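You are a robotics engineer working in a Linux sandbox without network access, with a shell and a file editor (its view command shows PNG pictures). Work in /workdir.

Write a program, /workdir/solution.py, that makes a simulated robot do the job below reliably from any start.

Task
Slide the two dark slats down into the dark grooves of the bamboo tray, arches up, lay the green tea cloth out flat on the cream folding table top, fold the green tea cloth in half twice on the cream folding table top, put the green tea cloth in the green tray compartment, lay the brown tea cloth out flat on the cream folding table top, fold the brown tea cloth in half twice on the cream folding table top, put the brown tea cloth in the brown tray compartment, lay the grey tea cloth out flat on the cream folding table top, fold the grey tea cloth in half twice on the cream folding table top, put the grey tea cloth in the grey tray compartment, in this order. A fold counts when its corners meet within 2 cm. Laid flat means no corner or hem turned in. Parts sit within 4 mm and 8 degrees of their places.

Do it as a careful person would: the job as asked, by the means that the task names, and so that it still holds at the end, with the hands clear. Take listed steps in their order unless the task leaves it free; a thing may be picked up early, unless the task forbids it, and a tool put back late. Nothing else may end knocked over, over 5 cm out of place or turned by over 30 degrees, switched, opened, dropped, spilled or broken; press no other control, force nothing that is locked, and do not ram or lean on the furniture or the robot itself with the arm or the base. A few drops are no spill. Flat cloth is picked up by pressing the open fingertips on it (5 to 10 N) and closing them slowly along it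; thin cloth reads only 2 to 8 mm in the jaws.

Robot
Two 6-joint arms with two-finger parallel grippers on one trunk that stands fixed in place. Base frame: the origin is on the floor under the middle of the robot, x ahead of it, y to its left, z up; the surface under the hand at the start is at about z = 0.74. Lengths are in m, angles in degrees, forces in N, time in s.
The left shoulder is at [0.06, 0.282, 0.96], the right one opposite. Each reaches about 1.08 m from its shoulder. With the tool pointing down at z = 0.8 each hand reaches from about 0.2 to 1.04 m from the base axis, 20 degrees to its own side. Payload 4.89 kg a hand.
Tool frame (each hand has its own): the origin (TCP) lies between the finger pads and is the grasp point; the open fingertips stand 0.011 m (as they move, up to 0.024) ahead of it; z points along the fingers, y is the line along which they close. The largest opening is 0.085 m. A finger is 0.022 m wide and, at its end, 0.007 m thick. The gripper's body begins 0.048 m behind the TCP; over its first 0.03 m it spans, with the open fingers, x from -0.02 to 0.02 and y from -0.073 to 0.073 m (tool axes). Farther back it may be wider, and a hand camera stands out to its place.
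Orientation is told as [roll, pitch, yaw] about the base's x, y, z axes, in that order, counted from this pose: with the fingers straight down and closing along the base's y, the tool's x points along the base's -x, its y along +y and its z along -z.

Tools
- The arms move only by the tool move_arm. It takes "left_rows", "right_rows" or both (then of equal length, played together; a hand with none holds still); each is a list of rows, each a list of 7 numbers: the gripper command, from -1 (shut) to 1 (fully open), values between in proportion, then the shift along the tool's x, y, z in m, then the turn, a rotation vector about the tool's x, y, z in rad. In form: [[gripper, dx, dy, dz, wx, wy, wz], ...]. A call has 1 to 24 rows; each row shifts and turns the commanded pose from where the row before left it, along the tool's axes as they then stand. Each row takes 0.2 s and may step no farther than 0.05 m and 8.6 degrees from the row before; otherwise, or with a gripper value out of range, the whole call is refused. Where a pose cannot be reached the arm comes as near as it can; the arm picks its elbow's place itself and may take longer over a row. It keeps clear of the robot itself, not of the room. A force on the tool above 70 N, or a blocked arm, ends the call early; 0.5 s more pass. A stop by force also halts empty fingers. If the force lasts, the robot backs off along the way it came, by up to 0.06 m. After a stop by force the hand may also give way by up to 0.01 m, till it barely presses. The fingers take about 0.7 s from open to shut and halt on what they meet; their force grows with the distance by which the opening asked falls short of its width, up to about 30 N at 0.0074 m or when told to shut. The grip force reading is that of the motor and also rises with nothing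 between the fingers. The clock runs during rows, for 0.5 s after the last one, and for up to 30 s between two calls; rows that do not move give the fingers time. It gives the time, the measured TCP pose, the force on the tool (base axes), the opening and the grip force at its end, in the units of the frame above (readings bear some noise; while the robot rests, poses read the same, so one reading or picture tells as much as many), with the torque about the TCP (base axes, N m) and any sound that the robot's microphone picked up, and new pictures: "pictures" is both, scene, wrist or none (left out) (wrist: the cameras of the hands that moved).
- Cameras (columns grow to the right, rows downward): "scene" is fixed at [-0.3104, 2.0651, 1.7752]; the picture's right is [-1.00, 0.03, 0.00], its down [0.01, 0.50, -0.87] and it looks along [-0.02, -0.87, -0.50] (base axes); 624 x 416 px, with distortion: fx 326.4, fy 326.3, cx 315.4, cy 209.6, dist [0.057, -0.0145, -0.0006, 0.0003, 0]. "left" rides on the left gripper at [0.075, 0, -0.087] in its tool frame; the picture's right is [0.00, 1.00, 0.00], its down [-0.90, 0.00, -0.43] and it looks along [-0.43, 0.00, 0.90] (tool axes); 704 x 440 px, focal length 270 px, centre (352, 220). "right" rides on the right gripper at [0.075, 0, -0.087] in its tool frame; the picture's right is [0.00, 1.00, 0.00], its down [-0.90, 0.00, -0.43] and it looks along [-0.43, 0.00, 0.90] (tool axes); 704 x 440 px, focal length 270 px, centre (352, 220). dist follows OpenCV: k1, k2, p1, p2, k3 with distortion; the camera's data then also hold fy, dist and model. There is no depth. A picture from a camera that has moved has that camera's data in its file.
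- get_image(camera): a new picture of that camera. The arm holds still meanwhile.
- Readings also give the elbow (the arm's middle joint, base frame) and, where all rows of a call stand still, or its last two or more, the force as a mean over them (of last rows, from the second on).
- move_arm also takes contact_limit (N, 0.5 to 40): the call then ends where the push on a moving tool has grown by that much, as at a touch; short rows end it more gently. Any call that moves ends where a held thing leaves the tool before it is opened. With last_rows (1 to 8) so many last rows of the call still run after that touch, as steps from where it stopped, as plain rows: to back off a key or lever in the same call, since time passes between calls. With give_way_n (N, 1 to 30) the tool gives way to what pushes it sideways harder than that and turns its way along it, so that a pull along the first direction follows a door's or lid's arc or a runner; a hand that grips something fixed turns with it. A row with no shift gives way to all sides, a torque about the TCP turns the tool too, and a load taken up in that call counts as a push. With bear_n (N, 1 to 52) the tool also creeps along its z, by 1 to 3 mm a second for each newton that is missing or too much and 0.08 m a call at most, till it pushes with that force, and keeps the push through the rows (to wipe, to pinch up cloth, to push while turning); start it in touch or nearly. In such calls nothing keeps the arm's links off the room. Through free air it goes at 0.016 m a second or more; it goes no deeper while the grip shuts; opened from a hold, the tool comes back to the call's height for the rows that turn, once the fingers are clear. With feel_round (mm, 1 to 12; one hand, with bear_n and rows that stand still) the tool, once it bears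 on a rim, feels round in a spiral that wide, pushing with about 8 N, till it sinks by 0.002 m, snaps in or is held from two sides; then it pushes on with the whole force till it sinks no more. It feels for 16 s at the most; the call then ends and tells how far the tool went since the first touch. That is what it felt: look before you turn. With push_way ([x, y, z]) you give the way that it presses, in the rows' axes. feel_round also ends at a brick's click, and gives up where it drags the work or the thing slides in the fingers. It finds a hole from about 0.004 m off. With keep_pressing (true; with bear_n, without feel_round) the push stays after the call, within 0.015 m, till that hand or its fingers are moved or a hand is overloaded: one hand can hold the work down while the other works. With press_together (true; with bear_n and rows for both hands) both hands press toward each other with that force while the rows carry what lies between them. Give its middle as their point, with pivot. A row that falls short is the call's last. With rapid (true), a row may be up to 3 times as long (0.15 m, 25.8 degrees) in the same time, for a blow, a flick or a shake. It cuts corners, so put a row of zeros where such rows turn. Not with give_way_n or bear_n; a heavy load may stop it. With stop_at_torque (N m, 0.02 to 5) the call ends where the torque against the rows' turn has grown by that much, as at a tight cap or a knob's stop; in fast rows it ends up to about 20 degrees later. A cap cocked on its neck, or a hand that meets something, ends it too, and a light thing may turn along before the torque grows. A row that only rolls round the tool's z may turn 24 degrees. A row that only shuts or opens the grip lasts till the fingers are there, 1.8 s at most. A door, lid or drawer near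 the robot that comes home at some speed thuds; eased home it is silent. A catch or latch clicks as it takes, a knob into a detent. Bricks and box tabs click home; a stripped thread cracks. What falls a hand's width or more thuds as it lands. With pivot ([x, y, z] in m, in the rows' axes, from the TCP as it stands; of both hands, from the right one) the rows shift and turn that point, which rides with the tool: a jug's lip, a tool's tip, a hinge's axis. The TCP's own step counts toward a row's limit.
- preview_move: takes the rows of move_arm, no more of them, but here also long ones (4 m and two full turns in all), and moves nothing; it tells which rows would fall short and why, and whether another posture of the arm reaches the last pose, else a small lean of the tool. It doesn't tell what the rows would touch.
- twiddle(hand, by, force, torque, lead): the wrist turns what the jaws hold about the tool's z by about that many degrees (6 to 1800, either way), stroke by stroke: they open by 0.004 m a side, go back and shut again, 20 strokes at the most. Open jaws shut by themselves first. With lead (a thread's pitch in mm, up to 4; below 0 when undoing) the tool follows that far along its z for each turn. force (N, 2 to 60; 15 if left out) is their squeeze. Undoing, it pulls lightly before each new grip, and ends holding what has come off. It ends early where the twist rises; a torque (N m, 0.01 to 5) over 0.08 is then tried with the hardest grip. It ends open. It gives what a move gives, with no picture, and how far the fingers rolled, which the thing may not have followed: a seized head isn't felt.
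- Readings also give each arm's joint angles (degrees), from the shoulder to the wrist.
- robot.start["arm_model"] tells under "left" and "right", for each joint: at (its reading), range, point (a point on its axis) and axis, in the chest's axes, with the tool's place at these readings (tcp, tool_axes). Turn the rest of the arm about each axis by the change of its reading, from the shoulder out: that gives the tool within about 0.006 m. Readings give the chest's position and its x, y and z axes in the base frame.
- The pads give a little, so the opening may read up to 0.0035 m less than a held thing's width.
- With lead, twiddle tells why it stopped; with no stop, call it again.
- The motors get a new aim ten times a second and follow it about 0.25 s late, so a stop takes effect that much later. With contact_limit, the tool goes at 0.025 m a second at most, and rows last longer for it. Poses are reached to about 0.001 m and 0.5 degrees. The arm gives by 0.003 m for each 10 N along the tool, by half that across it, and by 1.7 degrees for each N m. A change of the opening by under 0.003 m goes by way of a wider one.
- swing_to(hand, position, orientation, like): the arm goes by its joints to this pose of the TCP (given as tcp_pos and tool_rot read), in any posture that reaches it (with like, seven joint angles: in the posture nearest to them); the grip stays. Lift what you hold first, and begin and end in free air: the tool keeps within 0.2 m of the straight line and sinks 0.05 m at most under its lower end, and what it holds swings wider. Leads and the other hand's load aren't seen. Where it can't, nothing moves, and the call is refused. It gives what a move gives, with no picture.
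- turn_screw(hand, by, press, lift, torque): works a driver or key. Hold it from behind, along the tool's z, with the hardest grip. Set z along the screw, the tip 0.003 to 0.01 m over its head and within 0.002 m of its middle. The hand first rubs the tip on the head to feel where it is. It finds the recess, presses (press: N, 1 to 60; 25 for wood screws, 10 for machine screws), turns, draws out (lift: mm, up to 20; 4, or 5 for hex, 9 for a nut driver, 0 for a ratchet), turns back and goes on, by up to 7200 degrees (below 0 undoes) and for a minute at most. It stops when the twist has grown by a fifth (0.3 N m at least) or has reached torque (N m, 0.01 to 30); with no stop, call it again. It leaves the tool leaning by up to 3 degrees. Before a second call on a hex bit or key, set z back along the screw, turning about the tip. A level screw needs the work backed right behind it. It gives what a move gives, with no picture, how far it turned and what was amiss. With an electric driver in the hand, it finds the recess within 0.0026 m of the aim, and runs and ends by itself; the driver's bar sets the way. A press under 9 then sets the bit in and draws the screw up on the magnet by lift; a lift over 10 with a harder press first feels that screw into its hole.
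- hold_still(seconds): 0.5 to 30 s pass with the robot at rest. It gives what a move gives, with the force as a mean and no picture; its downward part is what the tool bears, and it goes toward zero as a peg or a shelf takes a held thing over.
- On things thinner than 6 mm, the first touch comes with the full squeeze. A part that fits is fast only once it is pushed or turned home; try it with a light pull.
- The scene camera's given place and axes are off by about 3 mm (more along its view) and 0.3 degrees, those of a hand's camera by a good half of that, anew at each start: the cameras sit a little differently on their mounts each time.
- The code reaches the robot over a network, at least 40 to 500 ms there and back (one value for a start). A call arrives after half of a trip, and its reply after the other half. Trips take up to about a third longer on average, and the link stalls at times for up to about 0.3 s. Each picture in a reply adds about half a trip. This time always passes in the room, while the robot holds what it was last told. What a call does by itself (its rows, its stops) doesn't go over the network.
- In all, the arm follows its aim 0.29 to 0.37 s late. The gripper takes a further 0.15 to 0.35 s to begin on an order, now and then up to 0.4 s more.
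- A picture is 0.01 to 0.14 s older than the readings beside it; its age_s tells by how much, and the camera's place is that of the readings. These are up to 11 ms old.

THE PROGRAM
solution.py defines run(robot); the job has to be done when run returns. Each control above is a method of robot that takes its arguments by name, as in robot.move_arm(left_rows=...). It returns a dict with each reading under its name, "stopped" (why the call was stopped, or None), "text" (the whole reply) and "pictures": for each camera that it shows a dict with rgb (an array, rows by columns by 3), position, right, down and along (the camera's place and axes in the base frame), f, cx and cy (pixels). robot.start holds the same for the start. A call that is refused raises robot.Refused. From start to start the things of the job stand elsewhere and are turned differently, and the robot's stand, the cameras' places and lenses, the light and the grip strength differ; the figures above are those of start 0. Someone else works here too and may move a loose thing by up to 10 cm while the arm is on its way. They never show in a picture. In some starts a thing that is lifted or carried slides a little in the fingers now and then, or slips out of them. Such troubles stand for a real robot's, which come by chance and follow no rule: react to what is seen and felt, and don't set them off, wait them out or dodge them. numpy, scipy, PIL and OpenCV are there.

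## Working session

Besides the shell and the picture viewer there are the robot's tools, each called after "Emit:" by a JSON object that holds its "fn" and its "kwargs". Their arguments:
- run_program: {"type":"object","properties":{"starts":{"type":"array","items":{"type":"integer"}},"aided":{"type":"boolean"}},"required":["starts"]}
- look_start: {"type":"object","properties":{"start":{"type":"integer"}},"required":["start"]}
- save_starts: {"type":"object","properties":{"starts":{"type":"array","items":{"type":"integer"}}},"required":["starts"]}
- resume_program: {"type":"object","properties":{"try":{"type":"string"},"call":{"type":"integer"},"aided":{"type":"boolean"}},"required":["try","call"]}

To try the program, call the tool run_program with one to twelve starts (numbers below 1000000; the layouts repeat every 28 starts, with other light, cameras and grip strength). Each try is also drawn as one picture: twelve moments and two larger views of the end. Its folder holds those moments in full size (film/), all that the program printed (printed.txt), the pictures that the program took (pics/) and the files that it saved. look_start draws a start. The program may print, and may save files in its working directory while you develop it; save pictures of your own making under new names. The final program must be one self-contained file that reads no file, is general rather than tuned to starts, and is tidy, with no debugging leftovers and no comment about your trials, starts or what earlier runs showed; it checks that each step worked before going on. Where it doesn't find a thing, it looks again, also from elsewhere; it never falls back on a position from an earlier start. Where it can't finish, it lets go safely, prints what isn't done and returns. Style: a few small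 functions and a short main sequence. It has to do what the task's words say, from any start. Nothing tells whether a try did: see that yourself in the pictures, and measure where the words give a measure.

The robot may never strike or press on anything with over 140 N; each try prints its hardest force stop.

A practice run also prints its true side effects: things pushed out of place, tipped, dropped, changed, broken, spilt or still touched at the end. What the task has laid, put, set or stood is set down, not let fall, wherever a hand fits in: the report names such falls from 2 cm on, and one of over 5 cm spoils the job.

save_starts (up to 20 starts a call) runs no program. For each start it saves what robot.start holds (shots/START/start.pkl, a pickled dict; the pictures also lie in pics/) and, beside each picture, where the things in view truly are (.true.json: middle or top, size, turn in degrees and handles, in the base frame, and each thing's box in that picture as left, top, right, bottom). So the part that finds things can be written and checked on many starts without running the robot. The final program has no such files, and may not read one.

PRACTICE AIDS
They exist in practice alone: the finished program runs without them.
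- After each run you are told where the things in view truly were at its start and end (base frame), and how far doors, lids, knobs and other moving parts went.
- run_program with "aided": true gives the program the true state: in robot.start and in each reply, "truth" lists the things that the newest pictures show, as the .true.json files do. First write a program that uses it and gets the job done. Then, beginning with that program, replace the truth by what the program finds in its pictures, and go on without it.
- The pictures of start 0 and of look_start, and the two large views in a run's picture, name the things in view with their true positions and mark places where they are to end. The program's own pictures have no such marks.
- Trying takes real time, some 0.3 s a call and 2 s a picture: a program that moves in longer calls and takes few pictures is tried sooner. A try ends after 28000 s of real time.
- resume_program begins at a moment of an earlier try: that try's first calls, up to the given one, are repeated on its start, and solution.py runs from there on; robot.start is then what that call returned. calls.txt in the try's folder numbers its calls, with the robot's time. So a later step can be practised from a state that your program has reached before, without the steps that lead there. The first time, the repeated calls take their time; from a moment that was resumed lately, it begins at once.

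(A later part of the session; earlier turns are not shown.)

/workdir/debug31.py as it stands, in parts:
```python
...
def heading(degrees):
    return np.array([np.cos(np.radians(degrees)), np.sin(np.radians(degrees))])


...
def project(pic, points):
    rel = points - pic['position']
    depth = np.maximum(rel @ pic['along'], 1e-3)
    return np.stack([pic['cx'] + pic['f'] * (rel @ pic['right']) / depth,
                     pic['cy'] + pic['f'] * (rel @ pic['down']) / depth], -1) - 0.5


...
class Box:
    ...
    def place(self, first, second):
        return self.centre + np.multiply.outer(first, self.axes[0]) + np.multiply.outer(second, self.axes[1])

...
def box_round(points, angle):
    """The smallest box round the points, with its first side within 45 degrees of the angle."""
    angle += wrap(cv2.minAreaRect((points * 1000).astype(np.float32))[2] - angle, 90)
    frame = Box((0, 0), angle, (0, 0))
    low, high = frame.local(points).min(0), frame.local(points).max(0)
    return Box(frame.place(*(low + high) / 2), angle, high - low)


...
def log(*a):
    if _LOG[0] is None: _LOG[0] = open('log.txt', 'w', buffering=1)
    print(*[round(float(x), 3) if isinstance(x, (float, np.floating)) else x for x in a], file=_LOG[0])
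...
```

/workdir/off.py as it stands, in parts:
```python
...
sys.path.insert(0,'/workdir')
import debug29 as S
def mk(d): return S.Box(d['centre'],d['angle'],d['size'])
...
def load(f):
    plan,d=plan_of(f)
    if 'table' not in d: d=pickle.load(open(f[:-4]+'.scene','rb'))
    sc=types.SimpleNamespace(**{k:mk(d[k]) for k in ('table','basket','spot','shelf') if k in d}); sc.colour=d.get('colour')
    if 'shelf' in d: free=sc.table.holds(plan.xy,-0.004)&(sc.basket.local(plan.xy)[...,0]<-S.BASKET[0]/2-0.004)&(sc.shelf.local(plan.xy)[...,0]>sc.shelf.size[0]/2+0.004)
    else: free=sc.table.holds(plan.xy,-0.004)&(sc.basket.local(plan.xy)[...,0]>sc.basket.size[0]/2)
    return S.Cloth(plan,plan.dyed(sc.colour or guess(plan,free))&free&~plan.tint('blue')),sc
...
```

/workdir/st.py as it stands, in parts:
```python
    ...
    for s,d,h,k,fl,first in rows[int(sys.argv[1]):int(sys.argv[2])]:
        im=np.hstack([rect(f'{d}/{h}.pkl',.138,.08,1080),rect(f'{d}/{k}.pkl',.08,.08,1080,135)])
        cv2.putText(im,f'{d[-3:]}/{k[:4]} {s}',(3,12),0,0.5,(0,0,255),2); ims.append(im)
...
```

```bash
cd /workdir; for s in 337 338 339 350; do echo == $s; tail -9 runs/031_start$s/log.txt | head -5 | cut -c1-230; done; for s in 335 336 340 341 342 343 344 345; do echo == $s; grep -E "FLAT|SPREAD|clamp|VAR|corners|intray|rect|UTC|2026" runs/031_start$s/log.txt | tr '\n' ' ' | sed "s/'right': //g; s/'left': //g; s/_left//g; s/  */ /g"; echo; grep -A200 FLAT runs/031_start$s/log.txt | grep -E "STOP|ROOM" | cut -c1-200; done
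```

```text
== 337
SEATED 76.5
  #54 t79 n7 2.6/3s L 0.672 0.217 h0.338 y-134 l10 w85.2
  #56 t81 n6 2.2/2s L 0.653 0.415 h0.221 y-135 l0 e[-3 -2  1] w85.2 R 0.485 -0.113 h0.131 y45 l0 e[4 1 1] w84.8
  #57 t83 n8 2.1/2s R 0.453 0.227 h0.132 y55 l48 e[  2 -56   2] w66.0 L 0.544 0.362 h0.143 y-133 l44 e[23 12 13] w66.3
  #58 t84 n3 0.7/1s R 0.453 0.227 h0.132 y55 l48 e[  2 -56   2] w66.0 L 0.543 0.362 h0.143 y-133 l44 e[23 12 13] w66.3 STOP row 1 (left hand): the arm was blocked (arm near the other arm); the commanded pose is no
== 338
  #55 t90 n7 2.6/3s L 0.714 0.181 h0.339 y-135 l10 w84.9
  #57 t92 n6 2.4/3s L 0.694 0.379 h0.219 y-135 l0 e[ 2 -3 -1] w84.9 R 0.518 -0.149 h0.131 y45 l0 w85.4
  #58 t94 n8 2.0/3s R 0.493 0.175 h0.130 y55 l45 e[  6 -73   0] w66.4 L 0.581 0.330 h0.144 y-135 l42 e[24 16 14] w66.4 F[-0.8  2.5  0.2] STOP row 7 (left hand): the arm was blocked (arm near the other arm); the commanded pose is n
  #59 t96 n4 1.5/3s R 0.489 0.242 h0.131 y57 l55 e[ 2 -6  1] w66.4 L 0.562 0.315 h0.133 y-135 l50 e[5 1 3] w66.4
  #60 t97 n6 0.9/1s R 0.489 0.242 h0.131 y57 l55 e[  2  -6 139] w66.4 L 0.562 0.315 h0.133 y-135 l50 e[  5   1 144] w66.4 STOP row 2 (left hand): the arm was blocked (arm near the other arm); the commanded pose is no
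== 339
SEATED 86.8
  #56 t89 n7 2.4/3s L 0.728 0.160 h0.340 y-135 l10 w85.2
  #58 t91 n6 2.1/2s L 0.689 0.381 h0.218 y-135 l0 w85.2 R 0.513 -0.150 h0.130 y45 l0 w85.2
  #59 t93 n8 2.0/2s R 0.483 0.235 h0.132 y57 l54 e[  0 -11   2] w66.5 L 0.560 0.318 h0.135 y-135 l49 e[7 5 5] w66.4
  #60 t94 n6 0.7/2s R 0.483 0.235 h0.132 y57 l54 e[  0 -11 140] w66.5 L 0.560 0.317 h0.135 y-135 l49 e[  7   5 146] w66.4 STOP row 1 (left hand): the arm was blocked (arm near the other arm); the commanded pose is no
== 350
SEATED 96.6
  #57 t99 n7 2.8/3s L 0.720 0.267 h0.339 y-134 l10 w85.4
  #59 t102 n6 2.5/2s L 0.701 0.463 h0.220 y-134 l0 w85.4 R 0.530 -0.073 h0.126 y46 l0 e[-3 -1 -4] w85.3
  #60 t104 n8 2.1/3s R 0.499 0.285 h0.130 y56 l50 e[  2 -39   0] w66.7 L 0.575 0.393 h0.134 y-132 l49 e[8 2 4] w66.5
  #61 t105 n3 1.1/1s R 0.500 0.285 h0.130 y56 l50 e[  2 -40   0] w66.7 L 0.575 0.393 h0.134 y-132 l49 e[9 2 4] w66.5
== 335
Tue Dec 22 16:49:03 2026 FLAT 299.0 rect? [257. 126.] 46 0.936 k023 SPREAD 46 0.26 15 rect? [224. 126.] -44 0.949 corners [ 4.907 58.256] [225.561 59.532] [215.423 -63.38 ] [ 5.44 -59.849] clamp {2.8, 2.4} rect? [132. 135.] -54 0.924 k028 SPREAD -54 0.13 17 VAR F clamp {6.1} rect? [136. 141.] -47 0.875 k034 SPREAD -47 0.14 25 VAR F clamp {3.5} rect? [135. 140.] -44 0.892 k038 SPREAD -44 0.13 17 VAR F clamp {3.0} k039_right intray 129.097 0.0 rect? [137. 140.] 47 0.956 k039_right SPREAD 47 0.14 23 Tue Dec 22 17:17:54 2026 
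== 336
Tue Dec 22 16:48:53 2026 FLAT 279.8 rect? [250. 128.] 46 0.912 k026 SPREAD 46 0.25 1 rect? [225. 128.] -44 0.919 corners [ 5.405 59.875] [226.066 63.438] [219.982 -56.011] [ 6.419 -56.813] clamp {2.3, 2.4} rect? [128. 139.] -54 0.902 k031 SPREAD -54 0.13 27 VAR F clamp {3.8} rect? [133. 138.] -45 0.896 k037 SPREAD -45 0.13 25 VAR F clamp {3.1} rect? [132. 141.] -45 0.886 k041 SPREAD -45 0.13 37 VAR H clamp {4.0} k042_right intray 134.411 0.0 rect? [141. 139.] 225 0.943 k042_right SPREAD 225 0.14 29 Tue Dec 22 17:15:44 2026 
== 340
Tue Dec 22 16:48:00 2026 FLAT 239.0 rect? [257. 130.] 45 0.904 k021 SPREAD 45 0.26 15 rect? [227. 129.] -45 0.934 corners [ 4.931 63.11 ] [227.673 64.916] [225.382 -54.582] [ 5.467 -57.806] clamp {2.4, 2.0} rect? [133. 140.] -52 0.909 k026 SPREAD -52 0.13 26 VAR F clamp {3.6} rect? [138. 141.] -44 0.885 k032 SPREAD -44 0.14 33 VAR F clamp {3.2} rect? [137. 136.] -45 0.908 k036 SPREAD -45 0.14 18 VAR H clamp {4.3} k037_right intray 135.698 0.0 rect? [141. 136.] 225 0.953 k037_right SPREAD 225 0.14 28 Tue Dec 22 17:14:43 2026 
== 341
Tue Dec 22 16:50:11 2026 FLAT 238.5 rect? [255. 125.] 46 0.913 k020 SPREAD 46 0.26 10 rect? [227. 126.] -44 0.924 corners [ 6.759 61.128] [228.83 64.944] [223.591 -55.225] [ 6.51 -54.133] clamp {2.3, 2.3} rect? [133. 134.] -55 0.896 k025 SPREAD -55 0.13 12 VAR F clamp {4.2} rect? [135. 131.] -45 0.904 k031 SPREAD -45 0.14 17 VAR H clamp {3.3} rect? [195. 136.] 134 0.742 Tue Dec 22 17:14:07 2026 
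== 342
Tue Dec 22 16:48:01 2026 FLAT 234.5 rect? [254. 127.] 45 0.922 k023 SPREAD 45 0.25 8 rect? [222. 127.] -44 0.929 corners [ 5.194 62.23 ] [222.301 65.944] [217.382 -52.824] [ 5.932 -56.57 ] clamp {2.4, 2.2} rect? [125. 137.] -55 0.902 k028 SPREAD -55 0.12 8 VAR H clamp {4.7} rect? [129. 134.] 137 0.907 k034 SPREAD 137 0.13 10 VAR H clamp {4.1} rect? [130. 134.] 134 0.908 k038 SPREAD 134 0.13 13 VAR F clamp {4.0} k039_right intray 127.783 0.0 rect? [135. 130.] 48 0.959 k039_right SPREAD 48 0.14 17 Tue Dec 22 17:13:47 2026 
== 343
Tue Dec 22 16:50:10 2026 FLAT 249.1 rect? [252. 130.] 44 0.922 k022 SPREAD 44 0.25 5 rect? [223. 129.] -44 0.929 corners [ 4.951 60.331] [223.451 62.056] [217.574 -59.556] [ 5.439 -60.586] clamp {2.9, 2.7} rect? [137. 144.] -62 0.872 k027 SPREAD -62 0.14 21 VAR F clamp {8.6} rect? [138. 146.] -47 0.871 k033 SPREAD -47 0.14 29 VAR F clamp {3.3} rect? [138. 156.] -47 0.826 k037 SPREAD -47 0.14 40 VAR F clamp {3.3} k038_right intray 140.957 0.0 rect? [140. 149.] 45 0.909 k038_right SPREAD 45 0.14 36 Tue Dec 22 17:15:40 2026 
== 344
Tue Dec 22 16:49:02 2026 FLAT 247.4 rect? [254. 129.] 45 0.922 k022 SPREAD 45 0.25 9 rect? [223. 129.] -44 0.929 corners [ 5.371 59.022] [223.146 63.92 ] [217.855 -57.718] [ 5.729 -59.772] clamp {3.8, 2.3} rect? [129. 136.] -53 0.919 k027 SPREAD -53 0.13 9 VAR F clamp {3.1} rect? [135. 136.] -45 0.918 k033 SPREAD -45 0.14 25 VAR F clamp {3.5} rect? [138. 143.] -46 0.878 k037 SPREAD -46 0.14 36 VAR H clamp {4.3} k038_right intray 139.853 0.0 rect? [142. 138.] 225 0.946 k038_right SPREAD 225 0.14 29 Tue Dec 22 17:14:17 2026 
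== 345
Tue Dec 22 16:50:01 2026 Tue Dec 22 17:13:54 2026 
```

```bash
cd /workdir; cat cs.py; cat hv.py; tail -7 runs/031_start338/calls.txt | cut -c1-400
```

```text
import sys,re,glob,numpy as np,cv2,off,pickle,os
S=off.S
def before(f):
    d,k=os.path.dirname(f),os.path.basename(f)[:4]; b=None
    for l in open(d+'/log.txt'):
        if l.startswith(k): return glob.glob(f'{d}/{b}_*.pkl')[0]
        m=re.match(r'(k\d+)_right (tray|empty)',l)
        if m: b=m[1]
def get(name):
    f=glob.glob(f'runs/{name}_*.pkl')[0]
    if os.path.exists(f[:-4]+'.scene'): return off.load(f)[0]
    A,da=off.plan_of(f); c=np.array(da['args'][0]); h=np.median(A.hue[np.linalg.norm(A.xy-c,axis=2)<0.04],0)
    col=min(S.COLOURS,key=lambda k:np.linalg.norm(h-S.TINTS[k])); r=A.pic['right']
    return S.cloth_on_patch(A,off.plan_of(before(f))[0],S.Box(c,45+S.wrap(S.bearing(r)-45,90),S.PAD),col)
def tile(name,n,half=0.095):
    name,*o=name.split(':'); angle,side={'':(45,1),'B':(135,-1),'F':(-45,1),'b':(45,-1)}[''.join(o[:1])]
    cl=get(name); pl=cl.plan; P=S.free_corners(cl,angle); c=S.box_round(cl.outline,45).centre; ax=np.array([S.heading(angle),side*S.heading(angle+90)])
    g=np.stack(np.meshgrid(np.linspace(-half,half,n),np.linspace(half,-half,n)),-1); xy=c+g@ax
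    im=np.dstack([pl.at(pl.rgb[...,k],xy) for k in (2,1,0)]); m=pl.at(cl.depth,xy)>0.005
    im=np.clip((im*130/np.median(im[m].max(1))-130)*1.6+140,0,255).astype(np.uint8).copy()
    px=lambda p:(int(round((((p-c)@ax[0])/half+1)*(n-1)/2)),int(round((1-((p-c)@ax[1])/half)*(n-1)/2)))
    for p in cl.outline[::6]: cv2.circle(im,px(p),0,(0,255,255),1)
    for p in P[:-1]: cv2.circle(im,px(p),3,(0,0,255),1)
    cv2.circle(im,px(P[-1]),3,(255,0,0),1)
    s=np.linalg.norm(P[:,None]-P,axis=2).max()*1000
    cv2.putText(im,f'{name[9:]} {" ".join(o)} {s:.0f}',(3,14),0,0.5,(0,0,0),2); return im,s
def sheet(names,cols,n):
    ims=[tile(a,n)[0] for a in names]
    while len(ims)%cols: ims.append(ims[0]*0)
    cv2.imwrite('v/a.jpg',np.vstack([np.hstack(ims[i:i+cols]) for i in range(0,len(ims),cols)]))
if __name__=='__main__': sheet(sys.argv[3:],int(sys.argv[1]),int(sys.argv[2]))
import glob,pickle,cv2,numpy as np,sys,off
S=off.S
def rect(pic,c,angle,z,n,half=0.095):
    ax=np.array([S.heading(angle),-S.heading(angle+90)])
    g=np.stack(np.meshgrid(np.linspace(-half,half,n),np.linspace(half,-half,n)),-1); xy=c+g@ax
    px=S.project(pic,np.dstack([xy,np.full((n,n),z)])).astype(np.float32)
    im=cv2.remap(np.asarray(pic['rgb'],np.float32),px,None,cv2.INTER_CUBIC)[...,::-1]
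    m=np.median(im[n//2:int(n*.7),n//2:int(n*.7)].max(2))
    return np.clip((im*130/m-130)*1.4+140,0,255).astype(np.uint8).copy()
def rows(run,kind,n):
    R=[]
    for d in sorted(glob.glob(f'runs/{run}_start*')):
        row=[];left=0;last=None
        for l in open(d+'/log.txt'):
            w=l.split()
            if w and w[0]=='HELD' and w[1].startswith(kind):
                D=pickle.load(open(f'{d}/{w[3]}.pkl','rb'))
                b=off.mk(D['new' if kind=='fold' else 'patch']); c=b.place(0.06*(kind=='fold'),0); z=0.745+0.007*(kind=='tray')
                if kind=='tray' and not row:
                    cl=off.load(f'{d}/{last[0]}.pkl')[0]; im=rect(cl.plan.pic,S.box_round(cl.outline,45).centre,45,0.745,n); cv2.putText(im,f'before S{last[4]}',(3,14),0,0.5,(0,0,255),2); row.append(im)
                im=rect(D['pic'],c,b.angle,z,n); cv2.putText(im,f'{d[-3:]} {w[1][4:]} w{w[2]}',(3,n-6),0,0.5,(0,0,255),2); row.append(im); left=1
            elif w and w[0]=='NUDGE' and kind=='fold': left=1
            elif len(w)>1 and w[1]=='SPREAD':
                last=w
                if left:
                    left=0; im=rect(pickle.load(open(f'{d}/{w[0]}.pkl','rb'))['pic'],c,b.angle,z,n); cv2.putText(im,f'{w[0][:4]} S{w[4]}',(3,14),0,0.5,(0,0,255),2); row.append(im)
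        if row: R.append(row)
    return R
if __name__=='__main__':
    R=rows(sys.argv[1],sys.argv[2],int(sys.argv[3]))[int(sys.argv[4]):int(sys.argv[5])]; m=max(map(len,R))
    cv2.imwrite('v/a.jpg',np.vstack([np.hstack(r+[r[0]*0]*(m-len(r))) for r in R]))
57 92.3 s move_arm
58 94.3 s move_arm
59 95.8 s move_arm
60 96.7 s move_arm
61 98.0 s move_arm
62 99.4 s move_arm
63 100.9 s move_arm
```

```bash
cd /workdir; sed -i 's/import debug29 as S/import debug31 as S/' off.py; cat > v31.py <<'E'
import glob,pickle,cv2,numpy as np,sys,off,re
S=off.S
def rect(pic,c,angle,z,n,half=0.095,m=None):
    ax=np.array([S.heading(angle),S.heading(angle+90)]); m=m or n
    g=np.stack(np.meshgrid(np.linspace(-half,half,m)*m/n,np.linspace(half,-half,n)),-1); xy=c+g@ax
    px=S.project(pic,np.dstack([xy,np.full((n,m),z)])).astype(np.float32)
    im=cv2.remap(np.asarray(pic['rgb'],np.float32),px,None,cv2.INTER_CUBIC)[...,::-1]
    k=np.median(im[int(n*.4):int(n*.6),int(m*.4):int(m*.6)].max(2))
    return np.clip((im*130/k-130)*1.5+140,0,255).astype(np.uint8).copy()
def rows(run,n):
    R=[]
    for d in sorted(glob.glob(f'runs/{run}_start*')):
        row=[];v=''
        for l in open(d+'/log.txt'):
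            w=l.split()
            if w and w[0]=='VAR': v=w[1]
            if len(w)>1 and w[1]=='SPREAD':
                f=f'{d}/{w[0]}.pkl'; D=pickle.load(open(f,'rb')); strip=float(w[3])>0.2
                c,z=(S.box_round(off.load(f)[0].outline,45).centre,0.745) if 'left' in w[0] else (D['args'][0],0.752)
                im=rect(D['pic'],c,45+90*round((float(w[2])-45)/90),z,n,m=int(n*1.45) if strip else n)
                cv2.putText(im,f'{d[-3:]} {w[0][:4]} {v} S{w[4]}',(3,14),0,0.5,(0,0,255),2); row.append(im)
        if row: R.append(np.hstack(row))
    W=max(r.shape[1] for r in R)
    return [np.pad(r,((0,0),(0,W-r.shape[1]),(0,0))) for r in R]
if __name__=='__main__': cv2.imwrite('v/a.jpg',np.vstack(rows(sys.argv[1],int(sys.argv[2]))[int(sys.argv[3]):int(sys.argv[4])]))
E
rm -f v/a.jpg; python3 v31.py 031 280 0 7
```

```text
(no output)
```

View /workdir/v/a.jpg

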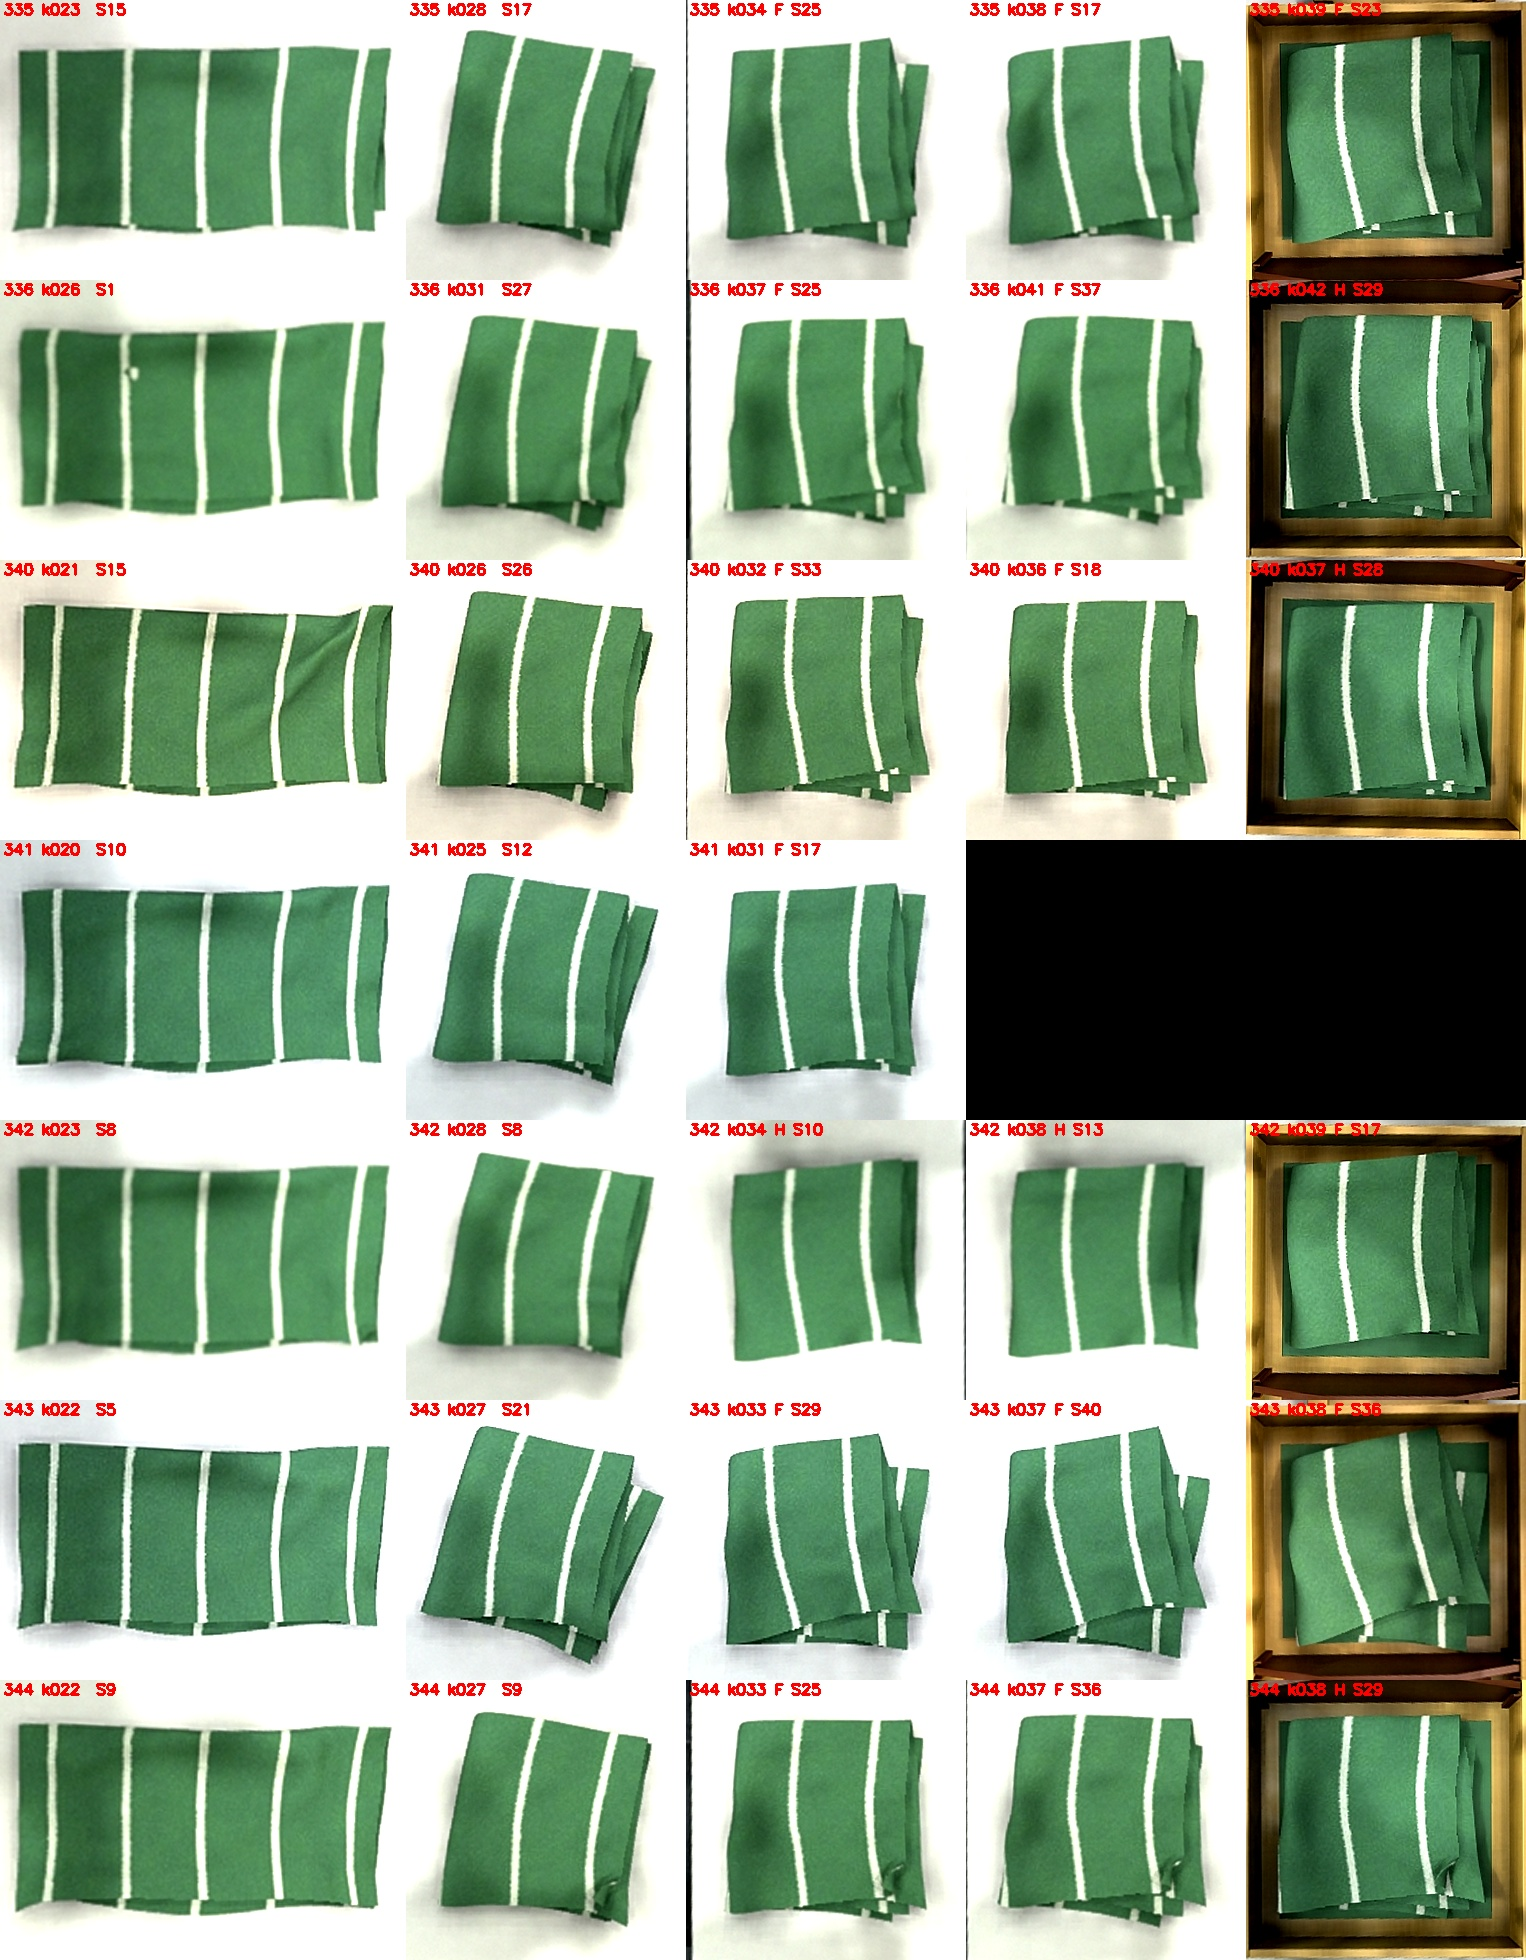

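```bash
cd /workdir
rm -f v/a.jpg; python3 - <<'E'
import glob,pickle,cv2,numpy as np,off
S=off.S
rows=[]
for s in (335,336,341,343):
    d=f'runs/031_start{s}'; L=open(d+'/log.txt').read().split('\n'); i=[k for k,l in enumerate(L) if l.startswith('corners')][0]
    k0=[l.split()[0] for l in L[:i] if ' area ' in l][-1]; ks=[l.split()[-1] for l in L[i:] if l.startswith('HELD')][:3]; k1=[l.split()[0] for l in L[i:] if 'SPREAD' in l][0]
    sc=off.load(f'{d}/{k0}.pkl')[1]; c=sc.spot.place(0.0075,0.09); row=[]
    for k in [k0,*ks,k1]:
        pic=pickle.load(open(f'{d}/{k}.pkl','rb'))['pic']
        g=np.stack(np.meshgrid(np.linspace(-.11,.11,300),np.linspace(.15,-.15,410)),-1); xy=c+g@sc.spot.axes
        im=cv2.remap(np.asarray(pic['rgb']),S.project(pic,np.dstack([xy,np.full(xy.shape[:2],0.743)])).astype(np.float32),None,cv2.INTER_CUBIC)[...,::-1]
        im=np.clip(im*1.6,0,255).astype(np.uint8).copy()
        for x in (150-83,150+83): im[::4,x]=(0,0,255)
        im[65,::4]=(0,0,255); im[65+300,::4]=(0,0,255)
        cv2.putText(im,f'{s} {k}',(3,14),0,0.5,(0,0,255),2); row.append(im)
    rows.append(np.hstack(row))
cv2.imwrite('v/a.jpg',np.vstack(rows))
E
grep -A12 "^corners" runs/031_start343/log.txt | cut -c1-170
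```

```text
corners [ 4.951 60.331] [223.451  62.056] [217.574 -59.556] [  5.439 -60.586]
  #154 t291 n8 2.8/3s R 0.533 0.211 h0.073 y57 l56 w66.1 L 0.600 0.279 h0.071 y-135 l52 w66.3
  #155 t292 n3 1.3/2s R 0.529 0.215 h-0.007 y57 l56 e[-1  3  1] w66.1 L 0.601 0.279 h-0.011 y-135 l52 w66.3
HELD before [66.1, 66.3] k024_held
  #157 t295 n7 2.5/6s R 0.555 0.188 h0.026 y57 l56 w66.1 L 0.627 0.252 h0.023 y-135 l52 w66.3
HELD under [66.1, 66.3] k025_held
  #159 t299 n9 4.1/18s R 0.537 0.206 h0.009 y57 l56 w2.9 L 0.610 0.269 h0.005 y-135 l52 w2.7
clamp {'right': 2.9, 'left': 2.7}
  #160 t304 n18 5.2/36s R 0.678 0.068 h0.018 y31 l45 w2.9 L 0.758 0.124 h0.015 y-140 l36 w2.7
HELD arc [2.9, 2.7] k026_held
  #162 t306 n5 2.1/8s R 0.674 0.072 h0.022 y31 l45 w14.1 L 0.755 0.129 h0.019 y-140 l36 w13.5
  #163 t309 n7 2.2/6s R 0.699 0.040 h0.043 y31 l46 e[-3  1  0] w14.1 L 0.779 0.099 h0.041 y-140 l30 w13.5
  #164 t311 n2 2.1/3s L 0.778 0.099 h0.110 y-140 l28 w13.5 R 0.699 0.040 h0.112 y31 l46 e[-3  1  2] w14.1
```

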